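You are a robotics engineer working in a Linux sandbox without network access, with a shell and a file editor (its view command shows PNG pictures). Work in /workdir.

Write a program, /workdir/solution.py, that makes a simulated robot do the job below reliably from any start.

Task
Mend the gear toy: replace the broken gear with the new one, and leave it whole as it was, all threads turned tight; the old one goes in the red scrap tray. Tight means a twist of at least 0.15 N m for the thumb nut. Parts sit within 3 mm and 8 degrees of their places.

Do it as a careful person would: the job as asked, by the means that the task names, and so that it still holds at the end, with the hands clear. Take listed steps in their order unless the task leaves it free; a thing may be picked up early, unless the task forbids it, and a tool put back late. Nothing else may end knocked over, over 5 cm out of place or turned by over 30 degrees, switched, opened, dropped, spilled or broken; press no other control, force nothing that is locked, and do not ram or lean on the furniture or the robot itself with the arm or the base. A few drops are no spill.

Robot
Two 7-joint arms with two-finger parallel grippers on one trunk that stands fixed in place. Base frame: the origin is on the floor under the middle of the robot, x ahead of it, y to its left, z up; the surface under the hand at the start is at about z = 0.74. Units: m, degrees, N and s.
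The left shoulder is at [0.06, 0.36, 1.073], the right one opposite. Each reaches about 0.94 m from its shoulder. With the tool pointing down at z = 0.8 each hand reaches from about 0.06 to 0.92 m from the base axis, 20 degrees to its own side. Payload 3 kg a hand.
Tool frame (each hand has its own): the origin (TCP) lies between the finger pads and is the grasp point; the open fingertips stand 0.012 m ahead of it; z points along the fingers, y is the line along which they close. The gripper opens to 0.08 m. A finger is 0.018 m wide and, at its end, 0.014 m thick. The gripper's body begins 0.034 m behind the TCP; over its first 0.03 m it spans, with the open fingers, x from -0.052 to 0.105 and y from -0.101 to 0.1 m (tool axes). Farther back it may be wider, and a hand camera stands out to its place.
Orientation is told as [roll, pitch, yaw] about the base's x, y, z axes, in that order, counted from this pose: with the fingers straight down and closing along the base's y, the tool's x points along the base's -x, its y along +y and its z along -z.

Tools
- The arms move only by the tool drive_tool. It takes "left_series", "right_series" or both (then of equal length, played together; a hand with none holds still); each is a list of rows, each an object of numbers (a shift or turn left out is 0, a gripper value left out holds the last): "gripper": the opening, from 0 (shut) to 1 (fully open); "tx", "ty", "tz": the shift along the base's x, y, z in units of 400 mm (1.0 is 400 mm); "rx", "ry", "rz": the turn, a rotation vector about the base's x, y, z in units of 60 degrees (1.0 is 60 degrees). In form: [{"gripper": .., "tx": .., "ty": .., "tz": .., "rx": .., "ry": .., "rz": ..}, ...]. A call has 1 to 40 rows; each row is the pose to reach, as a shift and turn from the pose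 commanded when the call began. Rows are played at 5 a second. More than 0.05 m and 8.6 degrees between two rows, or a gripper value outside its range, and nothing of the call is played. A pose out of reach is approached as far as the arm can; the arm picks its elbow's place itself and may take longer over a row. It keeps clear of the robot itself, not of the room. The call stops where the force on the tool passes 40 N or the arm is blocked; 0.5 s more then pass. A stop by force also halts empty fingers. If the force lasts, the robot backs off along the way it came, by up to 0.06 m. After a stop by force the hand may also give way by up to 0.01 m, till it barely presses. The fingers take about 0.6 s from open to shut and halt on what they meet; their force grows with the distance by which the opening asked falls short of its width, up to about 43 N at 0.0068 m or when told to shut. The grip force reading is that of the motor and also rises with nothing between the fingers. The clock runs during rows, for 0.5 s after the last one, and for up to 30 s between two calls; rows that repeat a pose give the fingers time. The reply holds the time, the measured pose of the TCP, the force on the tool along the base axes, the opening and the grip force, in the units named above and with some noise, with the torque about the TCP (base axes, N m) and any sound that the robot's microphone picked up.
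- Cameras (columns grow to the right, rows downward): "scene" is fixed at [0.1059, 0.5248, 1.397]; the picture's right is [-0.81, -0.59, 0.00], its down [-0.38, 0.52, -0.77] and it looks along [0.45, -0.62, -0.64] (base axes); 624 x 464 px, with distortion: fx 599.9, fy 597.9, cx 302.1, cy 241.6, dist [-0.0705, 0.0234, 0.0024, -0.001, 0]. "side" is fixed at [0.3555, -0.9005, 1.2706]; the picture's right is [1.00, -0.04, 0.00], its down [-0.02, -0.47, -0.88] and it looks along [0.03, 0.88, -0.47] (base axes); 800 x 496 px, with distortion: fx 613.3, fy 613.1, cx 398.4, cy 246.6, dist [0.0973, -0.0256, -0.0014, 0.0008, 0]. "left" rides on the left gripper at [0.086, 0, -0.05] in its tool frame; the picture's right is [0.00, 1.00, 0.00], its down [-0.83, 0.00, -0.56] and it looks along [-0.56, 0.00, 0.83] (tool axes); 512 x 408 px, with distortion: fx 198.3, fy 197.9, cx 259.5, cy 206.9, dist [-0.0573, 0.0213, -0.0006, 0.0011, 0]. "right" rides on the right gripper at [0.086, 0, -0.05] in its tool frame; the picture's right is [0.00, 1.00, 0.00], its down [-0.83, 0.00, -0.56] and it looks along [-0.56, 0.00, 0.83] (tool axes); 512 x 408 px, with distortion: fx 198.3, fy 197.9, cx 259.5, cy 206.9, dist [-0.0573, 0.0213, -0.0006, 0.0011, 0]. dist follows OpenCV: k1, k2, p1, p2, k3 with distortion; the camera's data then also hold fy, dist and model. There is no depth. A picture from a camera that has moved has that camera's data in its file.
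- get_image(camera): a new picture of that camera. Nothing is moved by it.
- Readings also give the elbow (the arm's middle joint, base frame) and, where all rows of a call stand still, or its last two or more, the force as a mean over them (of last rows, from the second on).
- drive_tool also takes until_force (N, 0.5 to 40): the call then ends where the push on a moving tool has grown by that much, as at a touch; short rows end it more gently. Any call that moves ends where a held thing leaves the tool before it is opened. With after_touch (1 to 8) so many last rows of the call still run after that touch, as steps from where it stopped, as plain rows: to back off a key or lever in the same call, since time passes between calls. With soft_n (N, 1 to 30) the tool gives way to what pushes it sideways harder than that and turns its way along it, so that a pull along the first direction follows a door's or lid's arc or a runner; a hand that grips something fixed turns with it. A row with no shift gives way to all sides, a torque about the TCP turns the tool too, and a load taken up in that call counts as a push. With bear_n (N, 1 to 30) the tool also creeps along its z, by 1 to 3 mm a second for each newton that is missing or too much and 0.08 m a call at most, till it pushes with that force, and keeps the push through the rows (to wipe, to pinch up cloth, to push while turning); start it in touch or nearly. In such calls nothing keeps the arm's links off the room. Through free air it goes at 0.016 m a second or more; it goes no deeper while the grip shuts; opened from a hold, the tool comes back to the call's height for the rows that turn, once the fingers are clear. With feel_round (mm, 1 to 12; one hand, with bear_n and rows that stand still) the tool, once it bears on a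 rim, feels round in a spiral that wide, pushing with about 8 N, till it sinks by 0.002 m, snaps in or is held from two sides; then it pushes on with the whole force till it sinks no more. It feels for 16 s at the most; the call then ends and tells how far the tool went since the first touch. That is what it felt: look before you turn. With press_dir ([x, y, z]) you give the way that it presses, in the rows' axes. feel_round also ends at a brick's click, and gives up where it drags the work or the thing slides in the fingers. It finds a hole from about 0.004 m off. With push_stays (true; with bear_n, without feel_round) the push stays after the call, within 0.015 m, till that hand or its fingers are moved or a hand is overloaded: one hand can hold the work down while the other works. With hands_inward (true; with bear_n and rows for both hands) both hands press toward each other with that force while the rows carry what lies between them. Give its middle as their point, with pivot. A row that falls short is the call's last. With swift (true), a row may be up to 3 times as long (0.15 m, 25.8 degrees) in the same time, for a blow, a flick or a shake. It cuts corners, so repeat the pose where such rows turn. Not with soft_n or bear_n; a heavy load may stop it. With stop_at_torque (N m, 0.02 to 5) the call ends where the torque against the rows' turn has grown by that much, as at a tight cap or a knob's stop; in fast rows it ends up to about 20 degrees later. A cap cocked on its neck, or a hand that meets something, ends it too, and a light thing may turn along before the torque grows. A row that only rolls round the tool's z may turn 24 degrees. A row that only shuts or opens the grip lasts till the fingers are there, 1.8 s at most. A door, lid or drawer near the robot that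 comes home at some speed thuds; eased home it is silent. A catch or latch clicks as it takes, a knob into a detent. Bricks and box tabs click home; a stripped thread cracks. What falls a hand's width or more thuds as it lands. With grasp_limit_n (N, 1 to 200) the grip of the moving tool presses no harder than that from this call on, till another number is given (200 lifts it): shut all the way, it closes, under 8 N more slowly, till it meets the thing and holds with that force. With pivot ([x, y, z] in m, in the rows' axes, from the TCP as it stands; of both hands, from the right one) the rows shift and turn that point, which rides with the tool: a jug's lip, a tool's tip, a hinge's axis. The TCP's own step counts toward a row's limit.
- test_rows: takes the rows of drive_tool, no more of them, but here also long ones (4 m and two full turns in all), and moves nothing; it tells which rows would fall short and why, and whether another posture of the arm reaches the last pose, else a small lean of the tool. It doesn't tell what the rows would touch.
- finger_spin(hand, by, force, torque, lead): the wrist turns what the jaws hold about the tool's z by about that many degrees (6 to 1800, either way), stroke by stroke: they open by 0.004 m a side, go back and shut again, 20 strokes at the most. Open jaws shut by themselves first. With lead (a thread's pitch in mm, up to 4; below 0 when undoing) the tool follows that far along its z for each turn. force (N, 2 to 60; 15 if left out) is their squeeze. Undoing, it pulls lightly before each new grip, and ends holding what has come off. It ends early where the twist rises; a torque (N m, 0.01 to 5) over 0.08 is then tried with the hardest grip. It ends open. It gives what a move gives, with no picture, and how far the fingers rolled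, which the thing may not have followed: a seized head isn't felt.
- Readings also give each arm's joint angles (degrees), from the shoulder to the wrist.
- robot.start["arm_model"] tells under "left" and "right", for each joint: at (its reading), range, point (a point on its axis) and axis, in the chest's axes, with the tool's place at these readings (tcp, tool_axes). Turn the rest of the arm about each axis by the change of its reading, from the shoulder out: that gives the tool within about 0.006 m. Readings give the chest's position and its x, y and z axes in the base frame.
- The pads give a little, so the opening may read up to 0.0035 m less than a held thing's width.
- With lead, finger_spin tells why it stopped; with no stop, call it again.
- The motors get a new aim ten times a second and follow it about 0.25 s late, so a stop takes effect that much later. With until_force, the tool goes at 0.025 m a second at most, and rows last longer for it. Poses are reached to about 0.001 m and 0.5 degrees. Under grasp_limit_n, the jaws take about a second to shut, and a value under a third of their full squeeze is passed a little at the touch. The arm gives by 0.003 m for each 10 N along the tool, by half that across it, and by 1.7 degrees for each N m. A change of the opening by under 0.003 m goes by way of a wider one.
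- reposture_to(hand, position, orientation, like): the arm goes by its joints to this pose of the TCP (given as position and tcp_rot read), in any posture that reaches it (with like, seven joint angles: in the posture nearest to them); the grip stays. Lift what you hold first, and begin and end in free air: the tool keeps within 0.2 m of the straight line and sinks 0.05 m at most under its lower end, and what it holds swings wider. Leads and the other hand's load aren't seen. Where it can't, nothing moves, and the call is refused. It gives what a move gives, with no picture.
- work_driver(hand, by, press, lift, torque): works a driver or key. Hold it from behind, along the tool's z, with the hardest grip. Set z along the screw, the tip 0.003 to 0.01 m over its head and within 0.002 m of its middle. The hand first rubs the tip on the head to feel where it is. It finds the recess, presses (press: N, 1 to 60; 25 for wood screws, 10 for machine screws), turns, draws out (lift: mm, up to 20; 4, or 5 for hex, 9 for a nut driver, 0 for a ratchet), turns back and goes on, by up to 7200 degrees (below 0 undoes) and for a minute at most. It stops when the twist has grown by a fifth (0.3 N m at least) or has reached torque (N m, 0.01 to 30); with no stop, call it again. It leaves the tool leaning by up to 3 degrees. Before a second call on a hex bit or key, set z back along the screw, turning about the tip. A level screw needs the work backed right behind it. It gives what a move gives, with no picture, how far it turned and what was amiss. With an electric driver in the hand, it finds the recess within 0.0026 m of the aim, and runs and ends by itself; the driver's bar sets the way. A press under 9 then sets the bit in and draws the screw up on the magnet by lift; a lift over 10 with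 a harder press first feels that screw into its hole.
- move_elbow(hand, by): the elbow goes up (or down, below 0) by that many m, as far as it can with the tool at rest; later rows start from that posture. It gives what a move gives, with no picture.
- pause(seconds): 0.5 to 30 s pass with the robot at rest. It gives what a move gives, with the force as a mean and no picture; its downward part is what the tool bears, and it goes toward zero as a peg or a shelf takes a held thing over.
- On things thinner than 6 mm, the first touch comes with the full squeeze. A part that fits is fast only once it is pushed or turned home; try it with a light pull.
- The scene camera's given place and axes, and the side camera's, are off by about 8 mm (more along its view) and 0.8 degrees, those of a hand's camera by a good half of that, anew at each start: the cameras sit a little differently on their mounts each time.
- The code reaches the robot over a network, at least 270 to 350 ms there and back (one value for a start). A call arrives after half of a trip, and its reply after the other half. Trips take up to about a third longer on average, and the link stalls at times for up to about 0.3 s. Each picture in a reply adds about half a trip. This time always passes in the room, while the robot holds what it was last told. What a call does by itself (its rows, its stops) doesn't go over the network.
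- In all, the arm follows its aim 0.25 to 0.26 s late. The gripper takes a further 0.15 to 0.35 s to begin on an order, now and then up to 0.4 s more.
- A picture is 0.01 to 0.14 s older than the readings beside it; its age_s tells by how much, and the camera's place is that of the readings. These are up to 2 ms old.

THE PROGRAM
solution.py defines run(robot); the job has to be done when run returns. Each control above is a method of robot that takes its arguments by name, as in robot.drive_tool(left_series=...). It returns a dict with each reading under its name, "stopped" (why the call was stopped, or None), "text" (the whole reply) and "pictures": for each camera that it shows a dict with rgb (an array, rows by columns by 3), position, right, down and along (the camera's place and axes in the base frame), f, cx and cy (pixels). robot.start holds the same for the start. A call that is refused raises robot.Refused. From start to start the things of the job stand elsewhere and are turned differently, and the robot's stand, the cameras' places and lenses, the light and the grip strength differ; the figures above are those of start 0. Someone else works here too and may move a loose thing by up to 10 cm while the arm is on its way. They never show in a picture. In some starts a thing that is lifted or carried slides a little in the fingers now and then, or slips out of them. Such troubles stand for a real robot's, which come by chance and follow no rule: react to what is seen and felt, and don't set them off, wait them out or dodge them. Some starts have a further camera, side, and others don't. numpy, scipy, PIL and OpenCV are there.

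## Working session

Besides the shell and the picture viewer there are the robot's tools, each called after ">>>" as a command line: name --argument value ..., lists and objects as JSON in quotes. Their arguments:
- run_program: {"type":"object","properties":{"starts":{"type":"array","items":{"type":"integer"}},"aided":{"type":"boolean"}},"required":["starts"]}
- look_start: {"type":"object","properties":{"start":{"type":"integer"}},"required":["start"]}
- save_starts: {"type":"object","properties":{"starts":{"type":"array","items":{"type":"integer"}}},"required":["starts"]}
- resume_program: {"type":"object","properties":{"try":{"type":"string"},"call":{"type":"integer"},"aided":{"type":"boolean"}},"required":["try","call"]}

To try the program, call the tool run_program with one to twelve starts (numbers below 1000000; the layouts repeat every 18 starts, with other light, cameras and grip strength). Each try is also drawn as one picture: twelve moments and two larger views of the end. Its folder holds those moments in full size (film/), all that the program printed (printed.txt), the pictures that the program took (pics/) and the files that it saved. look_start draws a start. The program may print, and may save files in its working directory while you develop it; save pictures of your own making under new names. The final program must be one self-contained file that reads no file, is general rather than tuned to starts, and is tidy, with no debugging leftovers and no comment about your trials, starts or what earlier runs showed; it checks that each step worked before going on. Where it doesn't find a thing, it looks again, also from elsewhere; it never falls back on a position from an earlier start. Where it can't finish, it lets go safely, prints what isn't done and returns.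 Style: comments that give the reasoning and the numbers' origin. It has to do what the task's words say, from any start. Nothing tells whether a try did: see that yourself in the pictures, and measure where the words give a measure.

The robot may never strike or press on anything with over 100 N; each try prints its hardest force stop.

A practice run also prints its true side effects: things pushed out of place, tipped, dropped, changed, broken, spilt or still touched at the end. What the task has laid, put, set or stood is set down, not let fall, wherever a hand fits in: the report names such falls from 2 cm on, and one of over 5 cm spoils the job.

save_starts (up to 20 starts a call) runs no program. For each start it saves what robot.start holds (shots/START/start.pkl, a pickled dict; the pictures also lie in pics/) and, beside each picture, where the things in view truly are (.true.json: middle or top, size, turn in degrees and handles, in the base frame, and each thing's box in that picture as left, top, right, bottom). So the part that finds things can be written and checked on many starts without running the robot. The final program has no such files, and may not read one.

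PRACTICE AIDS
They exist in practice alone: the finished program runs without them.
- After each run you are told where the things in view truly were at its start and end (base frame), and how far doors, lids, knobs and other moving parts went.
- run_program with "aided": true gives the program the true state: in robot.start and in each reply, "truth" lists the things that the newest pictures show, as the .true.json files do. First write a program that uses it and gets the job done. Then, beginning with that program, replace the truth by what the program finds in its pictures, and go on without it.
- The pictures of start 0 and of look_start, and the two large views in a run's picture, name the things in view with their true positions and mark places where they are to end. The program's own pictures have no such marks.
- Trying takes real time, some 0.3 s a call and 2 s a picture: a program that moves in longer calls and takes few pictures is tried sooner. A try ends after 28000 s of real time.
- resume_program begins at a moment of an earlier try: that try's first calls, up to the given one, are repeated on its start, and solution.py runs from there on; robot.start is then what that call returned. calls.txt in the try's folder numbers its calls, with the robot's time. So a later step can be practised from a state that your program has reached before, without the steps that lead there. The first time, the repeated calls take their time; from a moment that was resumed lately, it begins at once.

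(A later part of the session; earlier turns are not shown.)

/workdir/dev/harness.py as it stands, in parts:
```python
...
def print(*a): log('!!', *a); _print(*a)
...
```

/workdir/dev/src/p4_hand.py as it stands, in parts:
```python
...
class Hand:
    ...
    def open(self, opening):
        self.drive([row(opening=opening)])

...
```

>>> run_program --starts '[3,4,12,13,8,0,6,10,11,14,17,7]' --aided true

```text
start 3: the program ran to its end; ended at 1415 s after 624 calls; force stops 0; side effects: none; picture: runs/040_start3/film.png
truly, at the start (base frame, m): gear toy base middle [0.437, -0.175, 0.777], turned -100.0 degrees; crank gear middle [0.445, -0.134, 0.788], turned -85.0 degrees; flower gear middle [0.43, -0.216, 0.788], turned -85.0 degrees; new gear middle [0.468, -0.34, 0.759], turned 55.0 degrees; gear cover middle [0.437, -0.175, 0.795], turned -100.0 degrees; thumb nut middle [0.452, -0.092, 0.801], turned -100.0 degrees; thumb nut middle [0.423, -0.258, 0.801], turned -100.0 degrees; crank middle [0.445, -0.144, 0.819], turned -85.0 degrees; flower wheel middle [0.43, -0.218, 0.816], turned -85.0 degrees; broken gear middle [0.44, -0.176, 0.778], turned -100.0 degrees; scrap top [0.531, 0.035, 0.753], turned 87.0 degrees; gear toy leaflet middle [0.835, -0.005, 0.873], turned -79.0 degrees; red scrap tray middle [0.531, 0.035, 0.761], turned 87.0 degrees; repair board middle [0.469, -0.129, 0.744], turned -89.0 degrees
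truly, at the end (base frame, m): gear toy base middle [0.437, -0.175, 0.777], turned -100.0 degrees; crank gear middle [0.445, -0.134, 0.788], turned -84.0 degrees; flower gear middle [0.43, -0.216, 0.788], turned -85.0 degrees; new gear middle [0.456, -0.343, 0.759], turned 55.0 degrees; gear cover middle [0.437, -0.175, 0.795], turned -100.0 degrees; thumb nut middle [0.452, -0.092, 0.801], turned -100.0 degrees; thumb nut middle [0.423, -0.258, 0.801], turned -100.0 degrees; crank middle [0.334, 0.006, 0.765], turned -129.0 degrees; flower wheel middle [0.44, -0.225, 0.816], turned -41.0 degrees; broken gear middle [0.441, -0.176, 0.778], turned -100.0 degrees; scrap top [0.531, 0.035, 0.753], turned 87.0 degrees; repair board middle [0.469, -0.129, 0.744], turned -89.0 degrees; red scrap tray middle [0.531, 0.035, 0.761], turned 87.0 degrees; tennis ball middle [0.726, 0.383, 0.777], turned 90.0 degrees; white odds dish middle [0.726, 0.383, 0.751], turned -89.0 degrees; gear toy leaflet middle [0.835, -0.005, 0.873], turned -79.0 degrees
Trying again: the crank isn't where it was.
Trying again: the right hand didn't get where it was sent.
Trying again: the right hand didn't get where it was sent.
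Trying again: the right hand didn't get where it was sent.
Trying again: the right hand didn't get where it was sent.
Trying again: the right hand didn't get where it was sent.
Trying again: the right hand didn't get where it was sent.
FAILED crank the right hand didn't get where it was sent TRUE [0.334, 0.006] y-129.0 t44 z[0.734, 0.796]
OK flower wheel (459.4 -450.8 749.0 y-84.5 t0.0) TRUE [0.459, -0.453] y-84.0 t0 z[0.749, 0.787]
OK new gear (470.3 -336.2 749.0 y10.0 t0.0) TRUE [0.47, -0.336] y55.0 t0 z[0.749, 0.769]
Trying again: the flower wheel isn't where it was.
Trying again: the flower wheel isn't where it was.
OK flower wheel (562.7 -237.1 749.0 y93.9 t0.0) TRUE [0.564, -0.239] y-50.0 t0 z[0.749, 0.787]
OK new gear (457.1 -345.6 749.0 y9.8 t0.0) TRUE [0.457, -0.346] y55.0 t0 z[0.749, 0.769]
OK flower wheel (547.9 -221.0 749.0 y93.8 t0.0) TRUE [0.549, -0.223] y-50.0 t0 z[0.749, 0.787]
OK new gear (467.7 -356.6 749.0 y9.9 t0.0) TRUE [0.467, -0.357] y55.0 t0 z[0.749, 0.769]
OK flower wheel (541.1 -194.5 749.0 y93.8 t0.0) TRUE [0.542, -0.196] y-50.0 t0 z[0.749, 0.787]
OK new gear (466.6 -346.5 749.0 y9.7 t0.0) TRUE [0.466, -0.347] y55.0 t0 z[0.749, 0.769]
OK flower wheel (540.7 -208.2 749.0 y93.9 t0.0) TRUE [0.542, -0.21] y-50.0 t0 z[0.749, 0.787]
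OK new gear (456.8 -343.0 749.0 y9.7 t0.0) TRUE [0.456, -0.343] y55.0 t0 z[0.749, 0.769]
Trying again: the flower wheel isn't where it was.
Trying again: the flower wheel isn't where it was.
Trying again: the flower wheel isn't where it was.
Trying again: the flower wheel is nowhere to be seen.
Trying again: the flower wheel isn't where it was.
Trying again: the flower wheel isn't where it was.
Trying again: the flower wheel isn't where it was.
FAILED flower wheel the flower wheel isn't where it was TRUE [0.44, -0.225] y-41.0 t26 z[0.781, 0.852]
DONE 1415.1 real 1492 cpu 161 mem 228

start 4: the program ran to its end; ended at 835 s after 348 calls; force stops 0; side effects: sp crank on the floor; picture: runs/040_start4/film.png
truly, at the start (base frame, m): gear toy base middle [0.454, -0.054, 0.777], turned -65.0 degrees; crank gear middle [0.436, -0.016, 0.788], turned -50.0 degrees; flower gear middle [0.472, -0.092, 0.788], turned -50.0 degrees; new gear middle [0.397, -0.242, 0.759], turned 35.0 degrees; gear cover middle [0.454, -0.054, 0.795], turned -65.0 degrees; thumb nut middle [0.419, 0.022, 0.801], turned -65.0 degrees; thumb nut middle [0.49, -0.13, 0.801], turned -65.0 degrees; crank middle [0.443, -0.024, 0.819], turned -50.0 degrees; flower wheel middle [0.473, -0.094, 0.816], turned -50.0 degrees; broken gear middle [0.457, -0.053, 0.778], turned -65.0 degrees; scrap top [0.49, 0.168, 0.753], turned -90.0 degrees; red scrap tray middle [0.49, 0.168, 0.761], turned -90.0 degrees; gear toy leaflet middle [0.785, 0.014, 0.873], turned -83.0 degrees; tennis ball middle [0.637, 0.424, 0.777], turned 97.0 degrees; white odds dish middle [0.637, 0.424, 0.751], turned -82.0 degrees; repair board middle [0.412, -0.102, 0.744], turned -90.0 degrees
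truly, at the end (base frame, m): gear toy base middle [0.455, -0.054, 0.777], turned -65.0 degrees; crank gear middle [0.437, -0.016, 0.788], turned -50.0 degrees; flower gear middle [0.473, -0.092, 0.788], turned -50.0 degrees; new gear middle [0.397, -0.242, 0.759], turned 35.0 degrees; gear cover middle [0.455, -0.054, 0.795], turned -65.0 degrees; thumb nut middle [0.419, 0.022, 0.801], turned -65.0 degrees; thumb nut middle [0.491, -0.13, 0.801], turned -65.0 degrees; crank middle [0.266, 0.001, 0.016], turned 93.0 degrees; flower wheel middle [0.487, -0.3, 0.768], turned -50.0 degrees; broken gear middle [0.458, -0.053, 0.778], turned -65.0 degrees; scrap top [0.49, 0.168, 0.753], turned -90.0 degrees; repair board middle [0.412, -0.102, 0.744], turned -90.0 degrees; red scrap tray middle [0.49, 0.168, 0.761], turned -90.0 degrees; tennis ball middle [0.637, 0.424, 0.777], turned 97.0 degrees; white odds dish middle [0.637, 0.424, 0.751], turned -82.0 degrees
Trying again: the new gear is nowhere to be seen.
OK crank (286.6 87.8 749.0 y-122.6 t0.0) TRUE [0.281, 0.079] y-122.0 t0 z[0.749, 0.793]
OK flower wheel (485.5 -297.4 749.0 y-50.3 t0.0) TRUE [0.487, -0.3] y-50.0 t0 z[0.749, 0.787]
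Trying again: the crank is nowhere to be seen.
Trying again: the crank is nowhere to be seen.
Trying again: the crank is nowhere to be seen.
Trying again: the crank is nowhere to be seen.
Trying again: the crank is nowhere to be seen.
Trying again: the crank is nowhere to be seen.
Trying again: the crank is nowhere to be seen.
FAILED crank the crank is nowhere to be seen TRUE [0.266, 0.001] y93.0 t44 z[-0.015, 0.047]
DONE 834.6 real 893 cpu 82 mem 242

start 12: the program ran to its end; ended at 940 s after 418 calls; force stops 0; side effects: sp crank on the floor; picture: runs/040_start12/film.png
truly, at the start (base frame, m): gear toy base middle [0.496, -0.085, 0.777], turned -102.0 degrees; crank gear middle [0.505, -0.044, 0.788], turned -87.0 degrees; flower gear middle [0.487, -0.126, 0.788], turned -87.0 degrees; new gear middle [0.468, -0.313, 0.759], turned -169.0 degrees; gear cover middle [0.496, -0.085, 0.795], turned -102.0 degrees; thumb nut middle [0.514, -0.003, 0.801], turned -102.0 degrees; thumb nut middle [0.478, -0.167, 0.801], turned -102.0 degrees; crank middle [0.506, -0.054, 0.819], turned -87.0 degrees; flower wheel middle [0.487, -0.128, 0.816], turned -87.0 degrees; broken gear middle [0.499, -0.085, 0.778], turned -102.0 degrees; scrap top [0.47, 0.127, 0.753], turned 178.0 degrees; red scrap tray middle [0.47, 0.127, 0.761], turned 178.0 degrees; gear toy leaflet middle [0.808, 0.048, 0.873], turned -85.0 degrees; repair board middle [0.459, -0.047, 0.744], turned -90.0 degrees; tennis ball middle [0.769, 0.387, 0.777], turned 66.0 degrees; white odds dish middle [0.769, 0.387, 0.751], turned -113.0 degrees
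truly, at the end (base frame, m): gear toy base middle [0.497, -0.085, 0.777], turned -103.0 degrees; crank gear middle [0.506, -0.044, 0.788], turned -87.0 degrees; flower gear middle [0.488, -0.126, 0.788], turned -88.0 degrees; new gear middle [0.468, -0.313, 0.759], turned -169.0 degrees; gear cover middle [0.497, -0.085, 0.795], turned -103.0 degrees; thumb nut middle [0.515, -0.003, 0.801], turned -103.0 degrees; thumb nut middle [0.479, -0.167, 0.801], turned -103.0 degrees; crank middle [0.141, -0.388, 0.01], turned -64.0 degrees; flower wheel middle [0.483, -0.099, 0.813], turned 78.0 degrees; broken gear middle [0.5, -0.086, 0.778], turned -103.0 degrees; scrap top [0.47, 0.127, 0.753], turned 178.0 degrees; repair board middle [0.459, -0.047, 0.744], turned -90.0 degrees; red scrap tray middle [0.47, 0.127, 0.761], turned 178.0 degrees; gear toy leaflet middle [0.808, 0.048, 0.873], turned -85.0 degrees; tennis ball middle [0.769, 0.387, 0.777], turned 66.0 degrees
OK flower wheel (400.6 -250.8 749.0 y-64.8 t0.0) TRUE [0.401, -0.248] y80.0 t180 z[0.749, 0.787]
Trying again: the crank isn't where it was.
Trying again: the left hand didn't get where it was sent.
Trying again: the crank isn't where it was.
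Trying again: the crank is nowhere to be seen.
Trying again: the crank is nowhere to be seen.
Trying again: the crank is nowhere to be seen.
Trying again: the crank is nowhere to be seen.
FAILED crank the crank is nowhere to be seen TRUE [0.141, -0.388] y-64.0 t90 z[-0.004, 0.023]
Trying again: the flower wheel isn't where it was.
Trying again: the flower wheel isn't where it was.
Trying again: the flower wheel isn't where it was.
Trying again: the flower wheel isn't where it was.
Trying again: the flower wheel isn't where it was.
Trying again: the flower wheel isn't where it was.
Trying again: the flower wheel isn't where it was.
FAILED flower wheel the flower wheel isn't where it was TRUE [0.483, -0.099] y78.0 t180 z[0.794, 0.832]
DONE 939.4 real 1029 cpu 95 mem 239

start 13: the program ran to its end; ended at 1217 s after 531 calls; force stops 0; side effects: none; picture: runs/040_start13/film.png
truly, at the start (base frame, m): gear toy base middle [0.436, -0.205, 0.777], turned -81.0 degrees; crank gear middle [0.429, -0.163, 0.788], turned -66.0 degrees; flower gear middle [0.443, -0.246, 0.788], turned -66.0 degrees; new gear middle [0.594, -0.359, 0.759], turned 2.0 degrees; gear cover middle [0.436, -0.205, 0.795], turned -81.0 degrees; thumb nut middle [0.422, -0.122, 0.801], turned -81.0 degrees; thumb nut middle [0.449, -0.288, 0.801], turned -81.0 degrees; crank middle [0.434, -0.173, 0.819], turned -66.0 degrees; flower wheel middle [0.443, -0.248, 0.816], turned -66.0 degrees; broken gear middle [0.439, -0.204, 0.778], turned -81.0 degrees; scrap top [0.476, 0.023, 0.753], turned 94.0 degrees; red scrap tray middle [0.476, 0.023, 0.761], turned 94.0 degrees; gear toy leaflet middle [0.816, -0.05, 0.873], turned -100.0 degrees; repair board middle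 [0.465, -0.138, 0.744], turned -90.0 degrees
truly, at the end (base frame, m): gear toy base middle [0.437, -0.205, 0.777], turned -81.0 degrees; crank gear middle [0.43, -0.164, 0.788], turned -66.0 degrees; flower gear middle [0.444, -0.246, 0.788], turned -66.0 degrees; new gear middle [0.446, -0.273, 0.818], turned 2.0 degrees; gear cover middle [0.437, -0.205, 0.795], turned -81.0 degrees; thumb nut middle [0.423, -0.122, 0.801], turned -81.0 degrees; thumb nut middle [0.45, -0.288, 0.801], turned -81.0 degrees; crank middle [0.334, -0.038, 0.771], turned -66.0 degrees; flower wheel middle [0.555, -0.434, 0.768], turned -67.0 degrees; broken gear middle [0.44, -0.205, 0.778], turned -81.0 degrees; scrap top [0.476, 0.023, 0.753], turned 94.0 degrees; repair board middle [0.465, -0.138, 0.744], turned -90.0 degrees; tennis ball middle [0.622, 0.409, 0.777], turned 91.0 degrees; red scrap tray middle [0.476, 0.023, 0.761], turned 94.0 degrees; white odds dish middle [0.622, 0.409, 0.751], turned -88.0 degrees; gear toy leaflet middle [0.816, -0.05, 0.873], turned -100.0 degrees
OK flower wheel (557.3 -436.2 749.0 y-66.8 t0.0) TRUE [0.558, -0.438] y-67.0 t0 z[0.749, 0.787]
OK crank (329.6 -28.8 749.0 y-66.3 t0.0) TRUE [0.334, -0.038] y-66.0 t0 z[0.749, 0.793]
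OK flower wheel (554.0 -432.4 749.0 y-66.8 t0.0) TRUE [0.555, -0.434] y-67.0 t0 z[0.749, 0.787]
Trying again: the new gear is nowhere to be seen.
Trying again: the new gear is nowhere to be seen.
Trying again: the new gear is nowhere to be seen.
Trying again: the new gear is nowhere to be seen.
Trying again: the new gear is nowhere to be seen.
Trying again: the new gear is nowhere to be seen.
Trying again: the new gear is nowhere to be seen.
FAILED new gear the new gear is nowhere to be seen TRUE [0.446, -0.273] y2.0 t0 z[0.808, 0.828]
DONE 1216.4 real 1300 cpu 128 mem 238

start 8: the program ran to its end; ended at 405 s after 214 calls; force stops 0; side effects: none; picture: runs/040_start8/film.png
truly, at the start (base frame, m): gear toy base middle [0.439, -0.078, 0.777], turned -93.0 degrees; crank gear middle [0.441, -0.036, 0.788], turned -78.0 degrees; flower gear middle [0.437, -0.12, 0.788], turned -78.0 degrees; new gear middle [0.551, -0.048, 0.759], turned 29.0 degrees; gear cover middle [0.439, -0.078, 0.795], turned -93.0 degrees; thumb nut middle [0.444, 0.006, 0.801], turned -93.0 degrees; thumb nut middle [0.435, -0.162, 0.801], turned -93.0 degrees; crank middle [0.444, -0.046, 0.819], turned -78.0 degrees; flower wheel middle [0.438, -0.122, 0.816], turned -78.0 degrees; broken gear middle [0.443, -0.078, 0.778], turned -93.0 degrees; scrap top [0.456, 0.138, 0.753], turned -46.0 degrees; red scrap tray middle [0.456, 0.138, 0.761], turned -46.0 degrees; repair board middle [0.459, 0.053, 0.744], turned -90.0 degrees; gear toy leaflet middle [0.828, 0.161, 0.873], turned -96.0 degrees
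truly, at the end (base frame, m): gear toy base middle [0.44, -0.079, 0.777], turned -93.0 degrees; crank gear middle [0.442, -0.037, 0.788], turned -78.0 degrees; flower gear middle [0.437, -0.121, 0.788], turned -78.0 degrees; new gear middle [0.551, -0.049, 0.759], turned 29.0 degrees; gear cover middle [0.44, -0.079, 0.795], turned -93.0 degrees; thumb nut middle [0.444, 0.005, 0.801], turned -93.0 degrees; thumb nut middle [0.435, -0.163, 0.802], turned -22.0 degrees; crank middle [0.334, -0.027, 0.771], turned -17.0 degrees; flower wheel middle [0.563, -0.315, 0.768], turned -48.0 degrees; broken gear middle [0.443, -0.079, 0.778], turned -93.0 degrees; scrap top [0.457, 0.138, 0.753], turned -46.0 degrees; repair board middle [0.459, 0.053, 0.744], turned -90.0 degrees; red scrap tray middle [0.457, 0.138, 0.761], turned -46.0 degrees
Trying again: the left arm refused a move: row 2 steps farther than a row can; nothing moved.
Trying again: the left arm refused a move: row 2 steps farther than a row can; nothing moved.
Trying again: the left arm refused a move: row 2 steps farther than a row can; nothing moved.
Trying again: the left arm refused a move: row 2 steps farther than a row can; nothing moved.
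Trying again: the left arm refused a move: row 2 steps farther than a row can; nothing moved.
Trying again: the left arm refused a move: row 2 steps farther than a row can; nothing moved.
Trying again: the left arm refused a move: row 2 steps farther than a row can; nothing moved.
GAVE UP at 3 unscrew a thumb nut the left arm refused a move: row 2 steps farther than a row can; nothing moved

start 0: the program ran to its end; ended at 396 s after 212 calls; force stops 0; side effects: none; picture: runs/040_start0/film.png
truly, at the start (base frame, m): gear toy base middle [0.394, -0.068, 0.777], turned -114.0 degrees; crank gear middle [0.411, -0.029, 0.788], turned -99.0 degrees; flower gear middle [0.377, -0.106, 0.788], turned -99.0 degrees; new gear middle [0.584, -0.402, 0.758], turned -8.0 degrees; gear cover middle [0.394, -0.068, 0.795], turned -114.0 degrees; thumb nut middle [0.428, 0.009, 0.801], turned -114.0 degrees; thumb nut middle [0.359, -0.144, 0.801], turned -114.0 degrees; crank middle [0.409, -0.04, 0.819], turned -99.0 degrees; flower wheel middle [0.376, -0.108, 0.816], turned -99.0 degrees; broken gear middle [0.397, -0.069, 0.778], turned -114.0 degrees; scrap top [0.489, 0.126, 0.753], turned -89.0 degrees; gear toy leaflet middle [0.744, 0.001, 0.873], turned -79.0 degrees; red scrap tray middle [0.489, 0.126, 0.761], turned -89.0 degrees; tennis ball middle [0.577, 0.412, 0.777], turned 65.0 degrees; white odds dish middle [0.577, 0.412, 0.751], turned -114.0 degrees; sample pot plant middle [0.874, -0.44, 0.851], turned -90.0 degrees
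truly, at the end (base frame, m): gear toy base middle [0.396, -0.07, 0.777], turned -113.0 degrees; crank gear middle [0.413, -0.032, 0.788], turned -98.0 degrees; flower gear middle [0.38, -0.109, 0.788], turned -98.0 degrees; new gear middle [0.585, -0.402, 0.758], turned -8.0 degrees; gear cover middle [0.396, -0.07, 0.795], turned -113.0 degrees; thumb nut middle [0.429, 0.007, 0.801], turned -113.0 degrees; thumb nut middle [0.363, -0.148, 0.802], turned -43.0 degrees; crank middle [0.297, -0.03, 0.771], turned -24.0 degrees; flower wheel middle [0.516, -0.238, 0.768], turned -9.0 degrees; broken gear middle [0.399, -0.072, 0.778], turned -113.0 degrees; scrap top [0.49, 0.126, 0.753], turned -89.0 degrees; repair board middle [0.415, -0.146, 0.744], turned -89.0 degrees; red scrap tray middle [0.49, 0.126, 0.761], turned -89.0 degrees; gear toy leaflet middle [0.744, 0.001, 0.873], turned -79.0 degrees
Trying again: the left arm refused a move: row 2 steps farther than a row can; nothing moved.
Trying again: the left arm refused a move: row 2 steps farther than a row can; nothing moved.
Trying again: the left arm refused a move: row 2 steps farther than a row can; nothing moved.
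Trying again: the left arm refused a move: row 2 steps farther than a row can; nothing moved.
Trying again: the left arm refused a move: row 2 steps farther than a row can; nothing moved.
Trying again: the left arm refused a move: row 2 steps farther than a row can; nothing moved.
Trying again: the left arm refused a move: row 2 steps farther than a row can; nothing moved.
GAVE UP at 3 unscrew a thumb nut the left arm refused a move: row 2 steps farther than a row can; nothing moved

start 6: the program ran to its end; ended at 310 s after 141 calls; force stops 0; side effects: none; picture: runs/040_start6/film.png
truly, at the start (base frame, m): gear toy base middle [0.38, -0.002, 0.777], turned -85.0 degrees; crank gear middle [0.376, 0.04, 0.788], turned -70.0 degrees; flower gear middle [0.384, -0.043, 0.788], turned -70.0 degrees; new gear middle [0.417, -0.183, 0.759], turned 124.0 degrees; gear cover middle [0.38, -0.002, 0.795], turned -85.0 degrees; thumb nut middle [0.372, 0.082, 0.801], turned -85.0 degrees; thumb nut middle [0.388, -0.085, 0.801], turned -85.0 degrees; crank middle [0.38, 0.03, 0.819], turned -70.0 degrees; flower wheel middle [0.385, -0.045, 0.816], turned -70.0 degrees; broken gear middle [0.383, -0.001, 0.778], turned -85.0 degrees; scrap top [0.533, 0.125, 0.753], turned 90.0 degrees; red scrap tray middle [0.533, 0.125, 0.761], turned 90.0 degrees; gear toy leaflet middle [0.747, 0.068, 0.873], turned -89.0 degrees; repair board middle [0.41, 0.003, 0.744], turned -90.0 degrees; tennis ball middle [0.569, 0.516, 0.777], turned 104.0 degrees; sample pot plant middle [0.874, -0.34, 0.851], turned -90.0 degrees
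truly, at the end (base frame, m): gear toy base middle [0.382, -0.001, 0.777], turned -85.0 degrees; crank gear middle [0.378, 0.041, 0.788], turned -69.0 degrees; flower gear middle [0.386, -0.043, 0.788], turned -69.0 degrees; new gear middle [0.417, -0.183, 0.759], turned 124.0 degrees; gear cover middle [0.382, -0.001, 0.795], turned -85.0 degrees; thumb nut middle [0.374, 0.082, 0.801], turned -84.0 degrees; thumb nut middle [0.39, -0.085, 0.801], turned -84.0 degrees; crank middle [0.298, 0.2, 0.771], turned -72.0 degrees; flower wheel middle [0.501, -0.24, 0.768], turned -70.0 degrees; broken gear middle [0.385, -0.001, 0.778], turned -85.0 degrees; scrap top [0.533, 0.125, 0.753], turned 90.0 degrees; tennis ball middle [0.569, 0.516, 0.777], turned 104.0 degrees; repair board middle [0.411, 0.004, 0.744], turned -90.0 degrees; white odds dish middle [0.569, 0.516, 0.751], turned -75.0 degrees; red scrap tray middle [0.533, 0.125, 0.761], turned 90.0 degrees; folded red t-shirt middle [0.578, 0.794, 0.77], turned -89.0 degrees
Trying again: the crank doesn't come off.
Trying again: the crank isn't where it was.
Trying again: the right hand didn't get where it was sent.
Trying again: the right hand didn't get where it was sent.
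Trying again: the right hand didn't get where it was sent.
Trying again: the right hand didn't get where it was sent.
Trying again: the right hand didn't get where it was sent.
Trying again: the right hand didn't get where it was sent.
Trying again: the right hand didn't get where it was sent.
GAVE UP at 3 unscrew a thumb nut the right hand didn't get where it was sent

start 10: the program ran to its end; ended at 425 s after 225 calls; force stops 0; side effects: none; picture: runs/040_start10/film.png
truly, at the start (base frame, m): gear toy base middle [0.428, -0.065, 0.777], turned -142.0 degrees; crank gear middle [0.461, -0.04, 0.788], turned -127.0 degrees; flower gear middle [0.395, -0.091, 0.788], turned -127.0 degrees; new gear middle [0.496, -0.321, 0.759], turned -10.0 degrees; gear cover middle [0.428, -0.065, 0.795], turned -142.0 degrees; thumb nut middle [0.494, -0.014, 0.801], turned -142.0 degrees; thumb nut middle [0.361, -0.117, 0.801], turned -142.0 degrees; crank middle [0.455, -0.048, 0.819], turned -127.0 degrees; flower wheel middle [0.393, -0.093, 0.816], turned -127.0 degrees; broken gear middle [0.43, -0.068, 0.778], turned -142.0 degrees; scrap top [0.539, 0.229, 0.753], turned -90.0 degrees; gear toy leaflet middle [0.735, 0.039, 0.873], turned -91.0 degrees; red scrap tray middle [0.539, 0.229, 0.761], turned -90.0 degrees; repair board middle [0.457, -0.04, 0.744], turned -90.0 degrees; tennis ball middle [0.628, 0.483, 0.777], turned 79.0 degrees; white odds dish middle [0.628, 0.483, 0.751], turned -100.0 degrees
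truly, at the end (base frame, m): gear toy base middle [0.429, -0.067, 0.777], turned -142.0 degrees; crank gear middle [0.462, -0.041, 0.788], turned -126.0 degrees; flower gear middle [0.396, -0.092, 0.788], turned -128.0 degrees; new gear middle [0.497, -0.321, 0.759], turned -10.0 degrees; gear cover middle [0.429, -0.067, 0.795], turned -142.0 degrees; thumb nut middle [0.496, -0.015, 0.801], turned -142.0 degrees; thumb nut middle [0.362, -0.118, 0.802], turned -71.0 degrees; crank middle [0.344, 0.067, 0.771], turned -127.0 degrees; flower wheel middle [0.563, -0.251, 0.768], turned -128.0 degrees; broken gear middle [0.431, -0.069, 0.778], turned -142.0 degrees; scrap top [0.539, 0.229, 0.753], turned -90.0 degrees; repair board middle [0.457, -0.041, 0.744], turned -90.0 degrees; red scrap tray middle [0.539, 0.229, 0.761], turned -90.0 degrees; gear toy leaflet middle [0.735, 0.039, 0.873], turned -91.0 degrees
Trying again: the left arm refused a move: row 2 steps farther than a row can; nothing moved.
Trying again: the left arm refused a move: row 2 steps farther than a row can; nothing moved.
Trying again: the left arm refused a move: row 2 steps farther than a row can; nothing moved.
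Trying again: the left arm refused a move: row 2 steps farther than a row can; nothing moved.
Trying again: the left arm refused a move: row 2 steps farther than a row can; nothing moved.
Trying again: the left arm refused a move: row 2 steps farther than a row can; nothing moved.
Trying again: the left arm refused a move: row 2 steps farther than a row can; nothing moved.
GAVE UP at 3 unscrew a thumb nut the left arm refused a move: row 2 steps farther than a row can; nothing moved

start 11: the program ran to its end; ended at 411 s after 214 calls; force stops 0; side effects: none; picture: runs/040_start11/film.png
truly, at the start (base frame, m): gear toy base middle [0.369, -0.26, 0.777], turned -83.0 degrees; crank gear middle [0.364, -0.218, 0.788], turned -68.0 degrees; flower gear middle [0.374, -0.302, 0.788], turned -68.0 degrees; new gear middle [0.409, -0.061, 0.759], turned 70.0 degrees; gear cover middle [0.369, -0.26, 0.795], turned -83.0 degrees; thumb nut middle [0.359, -0.177, 0.801], turned -83.0 degrees; thumb nut middle [0.379, -0.343, 0.801], turned -83.0 degrees; crank middle [0.368, -0.228, 0.819], turned -68.0 degrees; flower wheel middle [0.375, -0.303, 0.816], turned -68.0 degrees; broken gear middle [0.372, -0.26, 0.778], turned -83.0 degrees; scrap top [0.523, -0.075, 0.753], turned -113.0 degrees; gear toy leaflet middle [0.749, -0.126, 0.873], turned -90.0 degrees; red scrap tray middle [0.523, -0.075, 0.761], turned -113.0 degrees; repair board middle [0.415, -0.135, 0.744], turned -92.0 degrees
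truly, at the end (base frame, m): gear toy base middle [0.37, -0.263, 0.777], turned -83.0 degrees; crank gear middle [0.365, -0.221, 0.788], turned -68.0 degrees; flower gear middle [0.375, -0.305, 0.788], turned -68.0 degrees; new gear middle [0.409, -0.061, 0.759], turned 70.0 degrees; gear cover middle [0.37, -0.263, 0.795], turned -83.0 degrees; thumb nut middle [0.36, -0.18, 0.801], turned -83.0 degrees; thumb nut middle [0.381, -0.346, 0.802], turned -12.0 degrees; crank middle [0.33, -0.099, 0.771], turned -68.0 degrees; flower wheel middle [0.489, -0.489, 0.768], turned -68.0 degrees; broken gear middle [0.373, -0.263, 0.778], turned -83.0 degrees; scrap top [0.523, -0.075, 0.753], turned -113.0 degrees; repair board middle [0.415, -0.135, 0.744], turned -92.0 degrees; red scrap tray middle [0.523, -0.075, 0.761], turned -113.0 degrees; gear toy leaflet middle [0.749, -0.126, 0.873], turned -90.0 degrees
Trying again: the left arm refused a move: row 2 steps farther than a row can; nothing moved.
Trying again: the left arm refused a move: row 2 steps farther than a row can; nothing moved.
Trying again: the left arm refused a move: row 2 steps farther than a row can; nothing moved.
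Trying again: the left arm refused a move: row 2 steps farther than a row can; nothing moved.
Trying again: the left arm refused a move: row 2 steps farther than a row can; nothing moved.
Trying again: the left arm refused a move: row 2 steps farther than a row can; nothing moved.
Trying again: the left arm refused a move: row 2 steps farther than a row can; nothing moved.
GAVE UP at 3 unscrew a thumb nut the left arm refused a move: row 2 steps farther than a row can; nothing moved

start 14: the program ran to its end; ended at 399 s after 213 calls; force stops 0; side effects: none; picture: runs/040_start14/film.png
truly, at the start (base frame, m): gear toy base middle [0.387, -0.182, 0.777], turned -81.0 degrees; crank gear middle [0.381, -0.14, 0.788], turned -66.0 degrees; flower gear middle [0.394, -0.223, 0.788], turned -66.0 degrees; new gear middle [0.558, -0.459, 0.759], turned 11.0 degrees; gear cover middle [0.387, -0.182, 0.795], turned -81.0 degrees; thumb nut middle [0.374, -0.098, 0.801], turned -81.0 degrees; thumb nut middle [0.4, -0.265, 0.801], turned -81.0 degrees; crank middle [0.385, -0.15, 0.819], turned -66.0 degrees; flower wheel middle [0.394, -0.225, 0.816], turned -66.0 degrees; broken gear middle [0.39, -0.181, 0.778], turned -81.0 degrees; scrap top [0.507, 0.068, 0.753], turned -92.0 degrees; gear toy leaflet middle [0.778, -0.13, 0.873], turned -100.0 degrees; red scrap tray middle [0.507, 0.068, 0.761], turned -92.0 degrees; repair board middle [0.419, -0.2, 0.744], turned -92.0 degrees
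truly, at the end (base frame, m): gear toy base middle [0.393, -0.183, 0.777], turned -79.0 degrees; crank gear middle [0.385, -0.142, 0.788], turned -64.0 degrees; flower gear middle [0.401, -0.225, 0.788], turned -64.0 degrees; new gear middle [0.559, -0.459, 0.759], turned 11.0 degrees; gear cover middle [0.393, -0.183, 0.795], turned -79.0 degrees; thumb nut middle [0.377, -0.101, 0.801], turned -79.0 degrees; thumb nut middle [0.408, -0.266, 0.802], turned -10.0 degrees; crank middle [0.354, -0.023, 0.771], turned -80.0 degrees; flower wheel middle [0.465, -0.44, 0.768], turned -66.0 degrees; broken gear middle [0.396, -0.183, 0.778], turned -79.0 degrees; scrap top [0.507, 0.068, 0.753], turned -92.0 degrees; repair board middle [0.419, -0.2, 0.744], turned -92.0 degrees; red scrap tray middle [0.507, 0.068, 0.761], turned -92.0 degrees; white odds dish middle [0.552, 0.325, 0.751], turned -95.0 degrees; gear toy leaflet middle [0.778, -0.13, 0.873], turned -100.0 degrees
Trying again: the right arm refused a move: row 2 steps farther than a row can; nothing moved.
Trying again: the right arm refused a move: row 2 steps farther than a row can; nothing moved.
Trying again: the right arm refused a move: row 2 steps farther than a row can; nothing moved.
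Trying again: the right arm refused a move: row 2 steps farther than a row can; nothing moved.
Trying again: the right arm refused a move: row 2 steps farther than a row can; nothing moved.
Trying again: the right arm refused a move: row 2 steps farther than a row can; nothing moved.
Trying again: the right arm refused a move: row 2 steps farther than a row can; nothing moved.
GAVE UP at 3 unscrew a thumb nut the right arm refused a move: row 2 steps farther than a row can; nothing moved

start 17: the program ran to its end; ended at 231 s after 101 calls; force stops 0; side effects: none; picture: runs/040_start17/film.png
truly, at the start (base frame, m): gear toy base middle [0.434, -0.109, 0.777], turned -47.0 degrees; crank gear middle [0.406, -0.078, 0.788], turned -32.0 degrees; flower gear middle [0.463, -0.14, 0.788], turned -32.0 degrees; new gear middle [0.479, -0.273, 0.759], turned 138.0 degrees; gear cover middle [0.434, -0.109, 0.795], turned -47.0 degrees; thumb nut middle [0.377, -0.048, 0.801], turned -47.0 degrees; thumb nut middle [0.491, -0.171, 0.801], turned -47.0 degrees; crank middle [0.415, -0.084, 0.819], turned -32.0 degrees; flower wheel middle [0.465, -0.141, 0.816], turned -32.0 degrees; broken gear middle [0.437, -0.107, 0.778], turned -47.0 degrees; scrap top [0.544, 0.205, 0.753], turned -89.0 degrees; repair board middle [0.467, -0.066, 0.744], turned -89.0 degrees; red scrap tray middle [0.544, 0.205, 0.761], turned -89.0 degrees; gear toy leaflet middle [0.782, 0.046, 0.873], turned -92.0 degrees
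truly, at the end (base frame, m): gear toy base middle [0.436, -0.11, 0.777], turned -47.0 degrees; crank gear middle [0.408, -0.079, 0.788], turned -32.0 degrees; flower gear middle [0.465, -0.14, 0.788], turned -32.0 degrees; new gear middle [0.479, -0.273, 0.759], turned 138.0 degrees; gear cover middle [0.436, -0.11, 0.795], turned -47.0 degrees; thumb nut middle [0.379, -0.048, 0.801], turned -47.0 degrees; thumb nut middle [0.494, -0.171, 0.801], turned -47.0 degrees; crank middle [0.417, -0.085, 0.819], turned -32.0 degrees; flower wheel middle [0.539, -0.351, 0.768], turned -31.0 degrees; broken gear middle [0.439, -0.107, 0.778], turned -47.0 degrees; scrap top [0.544, 0.205, 0.753], turned -89.0 degrees; repair board middle [0.467, -0.066, 0.744], turned -89.0 degrees; red scrap tray middle [0.544, 0.205, 0.761], turned -89.0 degrees; tennis ball middle [0.744, 0.376, 0.777], turned 93.0 degrees; white odds dish middle [0.744, 0.376, 0.751], turned -86.0 degrees; gear toy leaflet middle [0.782, 0.046, 0.873], turned -92.0 degrees
Trying again: the left hand didn't get where it was sent.
Trying again: the left hand didn't get where it was sent.
Trying again: the left hand didn't get where it was sent.
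Trying again: the left hand didn't get where it was sent.
Trying again: the left hand didn't get where it was sent.
Trying again: the left hand didn't get where it was sent.
Trying again: the left hand didn't get where it was sent.
Trying again: the left hand didn't get where it was sent.
GAVE UP at 2 pull off the crank the left hand didn't get where it was sent

start 7: the program ran to its end; ended at 417 s after 213 calls; force stops 0; side effects: none; picture: runs/040_start7/film.png
truly, at the start (base frame, m): gear toy base middle [0.394, -0.071, 0.777], turned -74.0 degrees; crank gear middle [0.383, -0.031, 0.788], turned -59.0 degrees; flower gear middle [0.405, -0.112, 0.788], turned -59.0 degrees; new gear middle [0.543, -0.175, 0.759], turned -69.0 degrees; gear cover middle [0.394, -0.071, 0.795], turned -74.0 degrees; thumb nut middle [0.371, 0.01, 0.801], turned -74.0 degrees; thumb nut middle [0.417, -0.152, 0.801], turned -74.0 degrees; crank middle [0.388, -0.04, 0.819], turned -59.0 degrees; flower wheel middle [0.406, -0.113, 0.816], turned -59.0 degrees; broken gear middle [0.397, -0.07, 0.778], turned -74.0 degrees; scrap top [0.478, 0.192, 0.753], turned -89.0 degrees; red scrap tray middle [0.478, 0.192, 0.761], turned -89.0 degrees; gear toy leaflet middle [0.746, 0.038, 0.873], turned -105.0 degrees; repair board middle [0.404, -0.08, 0.744], turned -89.0 degrees; tennis ball middle [0.593, 0.441, 0.777], turned 86.0 degrees
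truly, at the end (base frame, m): gear toy base middle [0.395, -0.073, 0.777], turned -75.0 degrees; crank gear middle [0.383, -0.033, 0.788], turned -59.0 degrees; flower gear middle [0.406, -0.114, 0.788], turned -60.0 degrees; new gear middle [0.543, -0.175, 0.759], turned -69.0 degrees; gear cover middle [0.395, -0.073, 0.795], turned -75.0 degrees; thumb nut middle [0.372, 0.008, 0.801], turned -74.0 degrees; thumb nut middle [0.417, -0.154, 0.802], turned -3.0 degrees; crank middle [0.284, -0.059, 0.771], turned 17.0 degrees; flower wheel middle [0.44, -0.338, 0.768], turned -60.0 degrees; broken gear middle [0.398, -0.073, 0.778], turned -74.0 degrees; scrap top [0.478, 0.191, 0.753], turned -89.0 degrees; repair board middle [0.404, -0.08, 0.744], turned -89.0 degrees; red scrap tray middle [0.478, 0.191, 0.761], turned -89.0 degrees; gear toy leaflet middle [0.746, 0.038, 0.873], turned -105.0 degrees
Trying again: the left arm refused a move: row 2 steps farther than a row can; nothing moved.
Trying again: the left arm refused a move: row 2 steps farther than a row can; nothing moved.
Trying again: the left arm refused a move: row 2 steps farther than a row can; nothing moved.
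Trying again: the left arm refused a move: row 2 steps farther than a row can; nothing moved.
Trying again: the left arm refused a move: row 2 steps farther than a row can; nothing moved.
Trying again: the left arm refused a move: row 2 steps farther than a row can; nothing moved.
Trying again: the left arm refused a move: row 2 steps farther than a row can; nothing moved.
GAVE UP at 3 unscrew a thumb nut the left arm refused a move: row 2 steps farther than a row can; nothing moved
```

```bash
cd /workdir; for s in 17 6 3; do echo "-- $s"; grep -m1 -B4 -A3 "didn't get where" runs/040_start$s/log.txt | cut -c1-200 | sed 's/ F \[[^]]*\] Tz [^ ]*//'; done; echo; grep -B3 -A3 "crank doesn't come off" runs/040_start6/log.txt | cut -c1-230
```

```text
-- 17
#44 104s r x2 [0.4631, -0.1392, 0.8393] [-0.3, -17.9, 132.9] w 0.0194 j [12, 140, -131] {'grasp_limit_n': 200} 
#45 106s r x9 [0.4634, -0.1394, 0.8746] [-0.3, -17.9, 132.9] w 0.0194 j [11, 141, -129]  ['heard: pop']
#46 108s l x3 [0.3914, -0.0628, 0.9031] [-0.1, -32.0, -47.0] w 0.0001 j [-12, 148, -1]  
#47 114s l x18 [0.4724, 0.2866, 0.9287] [-0.2, -30.7, -5.2] w 0.0001 j [-41, 160, -56]  ["left hand out of reach, approached as far as the arm can: row 13 (row 13: the arm 
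!! Trying again: the left hand didn't get where it was sent.
#48 116s r x4 [0.4636, -0.1396, 0.8743] [-0.3, -18.0, 132.9] w 0.0194 j [11, 141, -129]  
#49 124s r x22 [0.5374, -0.3501, 0.81] [-0.2, -17.6, 132.7] w 0.0194 j [1, 132, -150]  
#50 pic13 right
-- 6
#126 pic27 right
   measure crank True 0.80 (294.5 210.3 749.0 y-71.8 t0.0) change (-1.0 0.6 0.0 y-0.7 t0.0) TRUE [0.298, 0.2] y-72.0 t0 z[0.749, 0.793]
== 3 unscrew a thumb nut call 126 real 499 cpu 30
#127 294s r x26 [0.2854, 0.2236, 0.7933] [0.0, 51.2, 120.6] w 0.0391 j [66, 63, -18]  ['right hand out of reach, approached as far as the arm can: row 1 (row 1: the arm wou
!! Trying again: the right hand didn't get where it was sent.
#128 295s r x6 [0.2854, 0.2236, 0.7933] [0.0, 51.2, 120.6] w 0.0332 j [66, 63, -18]  ['right hand out of reach, approached as far as the arm can: row 1 (row 1: the arm would
#129 296s r x26 [0.2854, 0.2236, 0.7933] [0.0, 51.2, 120.6] w 0.0332 j [66, 63, -18]  ['right hand out of reach, approached as far as the arm can: row 1 (row 1: the arm woul
!! Trying again: the right hand didn't get where it was sent.
-- 3
   measure crank False 0.34 0.36 0.17 0.35 (350.2 25.1 749.0 y-137.4 t0.0) change (-0.0 -0.0 0.0 y0.0 t0.0) TRUE [0.334, 0.006] y-129.0 t44 z[0.734, 0.796]
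!! Trying again: the crank isn't where it was.
#115 281s r x5 [0.3543, 0.0648, 0.879] [-1.0, 58.9, 81.8] w 0.0369 j [19, 84, -8]  
#116 283s r x24 [0.3541, 0.0644, 0.9374] [-1.0, 58.8, 81.8] w 0.0801 j [20, 84, -10]  ['right hand out of reach, approached as far as the arm can: row 2 (row 2: the arm wo
!! Trying again: the right hand didn't get where it was sent.
#117 284s r x22 [0.3541, 0.0645, 0.9374] [-1.1, 58.9, 81.7] w 0.0801 j [20, 84, -10]  ['right hand out of reach, approached as far as the arm can: row 1 (row 1: the arm wou
!! Trying again: the right hand didn't get where it was sent.
#118 285s r x22 [0.3541, 0.0645, 0.9374] [-1.1, 58.9, 81.7] w 0.0801 j [20, 84, -10]  ['right hand out of reach, approached as far as the arm can: row 1 (row 1: the arm wou

#69 163s l x2 [0.3777, 0.0399, 0.8172] [-0.3, -18.0, -68.7] w 0.0372 F [0.8, -0.6, -0.1] Tz -0.02 j [24, 148, -84] {'until_force': 6} 
#70 164s l x2 [0.3773, 0.0398, 0.8173] [-0.2, -18.0, -68.7] w 0.0217 F [-0.1, 0.0, -0.09] Tz -0.09 j [24, 148, -84] {'grasp_limit_n': 200} 
#71 167s l x9 [0.3773, 0.0397, 0.8507] [-0.2, -18.0, -68.7] w 0.0001 F [0.9, 1.7, 0.3] Tz 0.01 j [15, 152, -70]  ['heard: pop', 'stopped in row 9 (left hand): the held thing left the tool; the commanded pose is now the measured on
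!! Trying again: the crank doesn't come off.
#72 169s l x1 [0.3775, 0.0394, 0.8511] [-0.2, -18.0, -68.7] w 0.008 F [-0.05, -0.16, -0.04] Tz 0.01 j [15, 152, -70]  
#73 170s l x3 [0.3785, 0.0399, 0.8785] [-0.2, -18.0, -68.7] w 0.008 F [-0.2, 0.6, -0.2] Tz 0.02 j [11, 154, -60]  
#74 172s r x5 [0.387, -0.0441, 0.8728] [0.0, -31.9, 95.4] w 0.0153 F [0.1, -0.2, -0.8] Tz -0.01 j [27, 149, -123]  
```

```bash
cd /workdir; grep -h "out of reach" runs/040_start{17,6,3,12}/log.txt | sed 's/.*as far as the arm can: //' | sed 's/[0-9.]\+/N/g' | cut -c1-200 | sort | uniq -c | sort -rn | head -5; sed -n '/^#74 /,/^== 3/p' runs/040_start6/log.txt | grep -v "until_force': 6" | sed 's/ F \[[^]]*\] Tz [^ ]*//' | cut -c1-170 | grep -A30 "isn't where" | grep -v '^#.* pic' | head -32; python3 - <<'E'
import pickle
s=pickle.load(open('/workdir/runs/040_start6/start.pkl','rb'))
for side in ('left','right'): print([j['range'] for j in s['arm_model'][side]['joints']] if 'joints' in s['arm_model'][side] else s['arm_model'][side].keys())
E
```

```text
     25 row N (row N: the arm would meet the other arm; short by N m and N degrees)']
      8 row N (row N: joint N, N at its end (N is at the shoulder); short by N m and N degre']
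      3 row N (row N: joint N, N at its end (N is at the shoulder); short by N m and N degrees']
      1 row N (row N: the arm can't take that pose from this posture; short by N m and N degre"]
      1 row N (row N: joint N at its end (N is at the shoulder); short by N m and N degrees)']
!! Trying again: the crank isn't where it was.
#102 230s l x5 [0.3969, 0.1896, 0.8785] [0.1, -17.8, -83.9] w 0.037 j [8, 162, -101]  
#103 235s l x19 [0.4013, 0.1753, 1.0205] [0.1, 14.7, 0.0] w 0.0797 j [34, 142, 13]  
#105 240s l x17 [0.3971, 0.161, 0.8635] [-0.1, 0.1, 39.3] w 0.0797 j [62, 158, 66]  
#107 244s l x10 [0.3993, 0.1599, 0.8636] [-0.1, 0.3, -75.6] w 0.0797 j [53, 157, -47]  
#109 248s l x10 [0.399, 0.1597, 0.8646] [0.3, 0.0, 169.3] w 0.0797 j [45, 158, -163]  
   lie crank 0.42 0.22 0.00 0.42 0.17 0.19 0.87 -> 0.87 (399.5 175.0 755.4 y-105.3 t41.1) near (398.7 160.3 749.0 y-110.6 t0.0) TRUE [0.397, 0.153] y-107.0 t42 z[0.733, 0
   recognise crank True (399.5 175.0 755.4 y-105.3 t41.1)TRUE [0.397, 0.153] y-107.0 t42 z[0.733, 0.798]
   grip crank right lean part -51 world -10 h 30 w 21 resid 0 awk 0.1
#111 257s l x17 [0.4046, 0.6013, 0.9308] [-0.2, -0.5, -124.9] w 0.0797 j [19, 151, -163]  
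#112 264s r x26 [0.3986, 0.1645, 0.8285] [0.0, 9.9, 91.2] w 0.0376 j [29, 102, -14]  
   measure crank True 0.66 (399.7 174.6 755.9 y-105.3 t41.1) change (-0.1 0.2 0.7 y-0.0 t0.0) TRUE [0.397, 0.153] y-107.0 t42 z[0.733, 0.798]
   measure crank True 0.66 (399.7 174.6 755.9 y-105.3 t41.1) change (-0.1 0.2 0.7 y-0.0 t0.0) TRUE [0.397, 0.153] y-107.0 t42 z[0.733, 0.798]
#118 273s r x2 [0.4001, 0.1554, 0.7841] [0.1, 9.6, 91.4] w 0.0205 j [26, 102, -13] {'grasp_limit_n': 25} 
#119 275s r x5 [0.3997, 0.1548, 0.8015] [0.1, 9.6, 91.4] w 0.0205 j [27, 103, -14] {'until_force': 3} 
#120 283s r x20 [0.2947, 0.2125, 0.8027] [0.4, 50.7, 120.9] w 0.0204 j [19, 70, -26]  ['right hand out of reach, approached as far as the arm can: row 19 (row 19: the arm
   hold crank share 0.61 in tool [-23.3   0.6  24.3] was [-23.7  -0.1  24.6] turned [-0.  -1.  -1.5] (296.2 208.6 769.3 y-71.1 t1.6) TRUE [0.3, 0.199] y-72.0 t3 z[0.767, 
#122 285s r x5 [0.292, 0.2125, 0.7985] [0.0, 51.2, 120.6] w 0.0204 j [19, 70, -25] {'until_force': 3} ['right hand out of reach, approached as far as the arm can: row 2 (
#123 288s r x12 [0.2926, 0.2132, 0.7835] [0.0, 51.2, 120.6] w 0.0204 j [31, 68, -22] {'until_force': 2} ["stopped in row 11 (right hand): the force on the tool changed by
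#124 290s r x1 [0.2926, 0.2132, 0.7835] [-0.1, 51.2, 120.6] w 0.0376 j [31, 68, -22]  
#125 292s r x4 [0.2855, 0.2235, 0.7932] [0.0, 51.2, 120.6] w 0.0376 j [66, 63, -18]  ['right hand out of reach, approached as far as the arm can: row 2 (row 2: the arm wo
   measure crank True 0.80 (294.5 210.3 749.0 y-71.8 t0.0) change (-1.0 0.6 0.0 y-0.7 t0.0) TRUE [0.298, 0.2] y-72.0 t0 z[0.749, 0.793]
== 3 unscrew a thumb nut call 126 real 499 cpu 30
dict_keys(['at', 'range', 'point', 'axis', 'slides', 'tcp', 'tool_axes'])
dict_keys(['at', 'range', 'point', 'axis', 'slides', 'tcp', 'tool_axes'])
```

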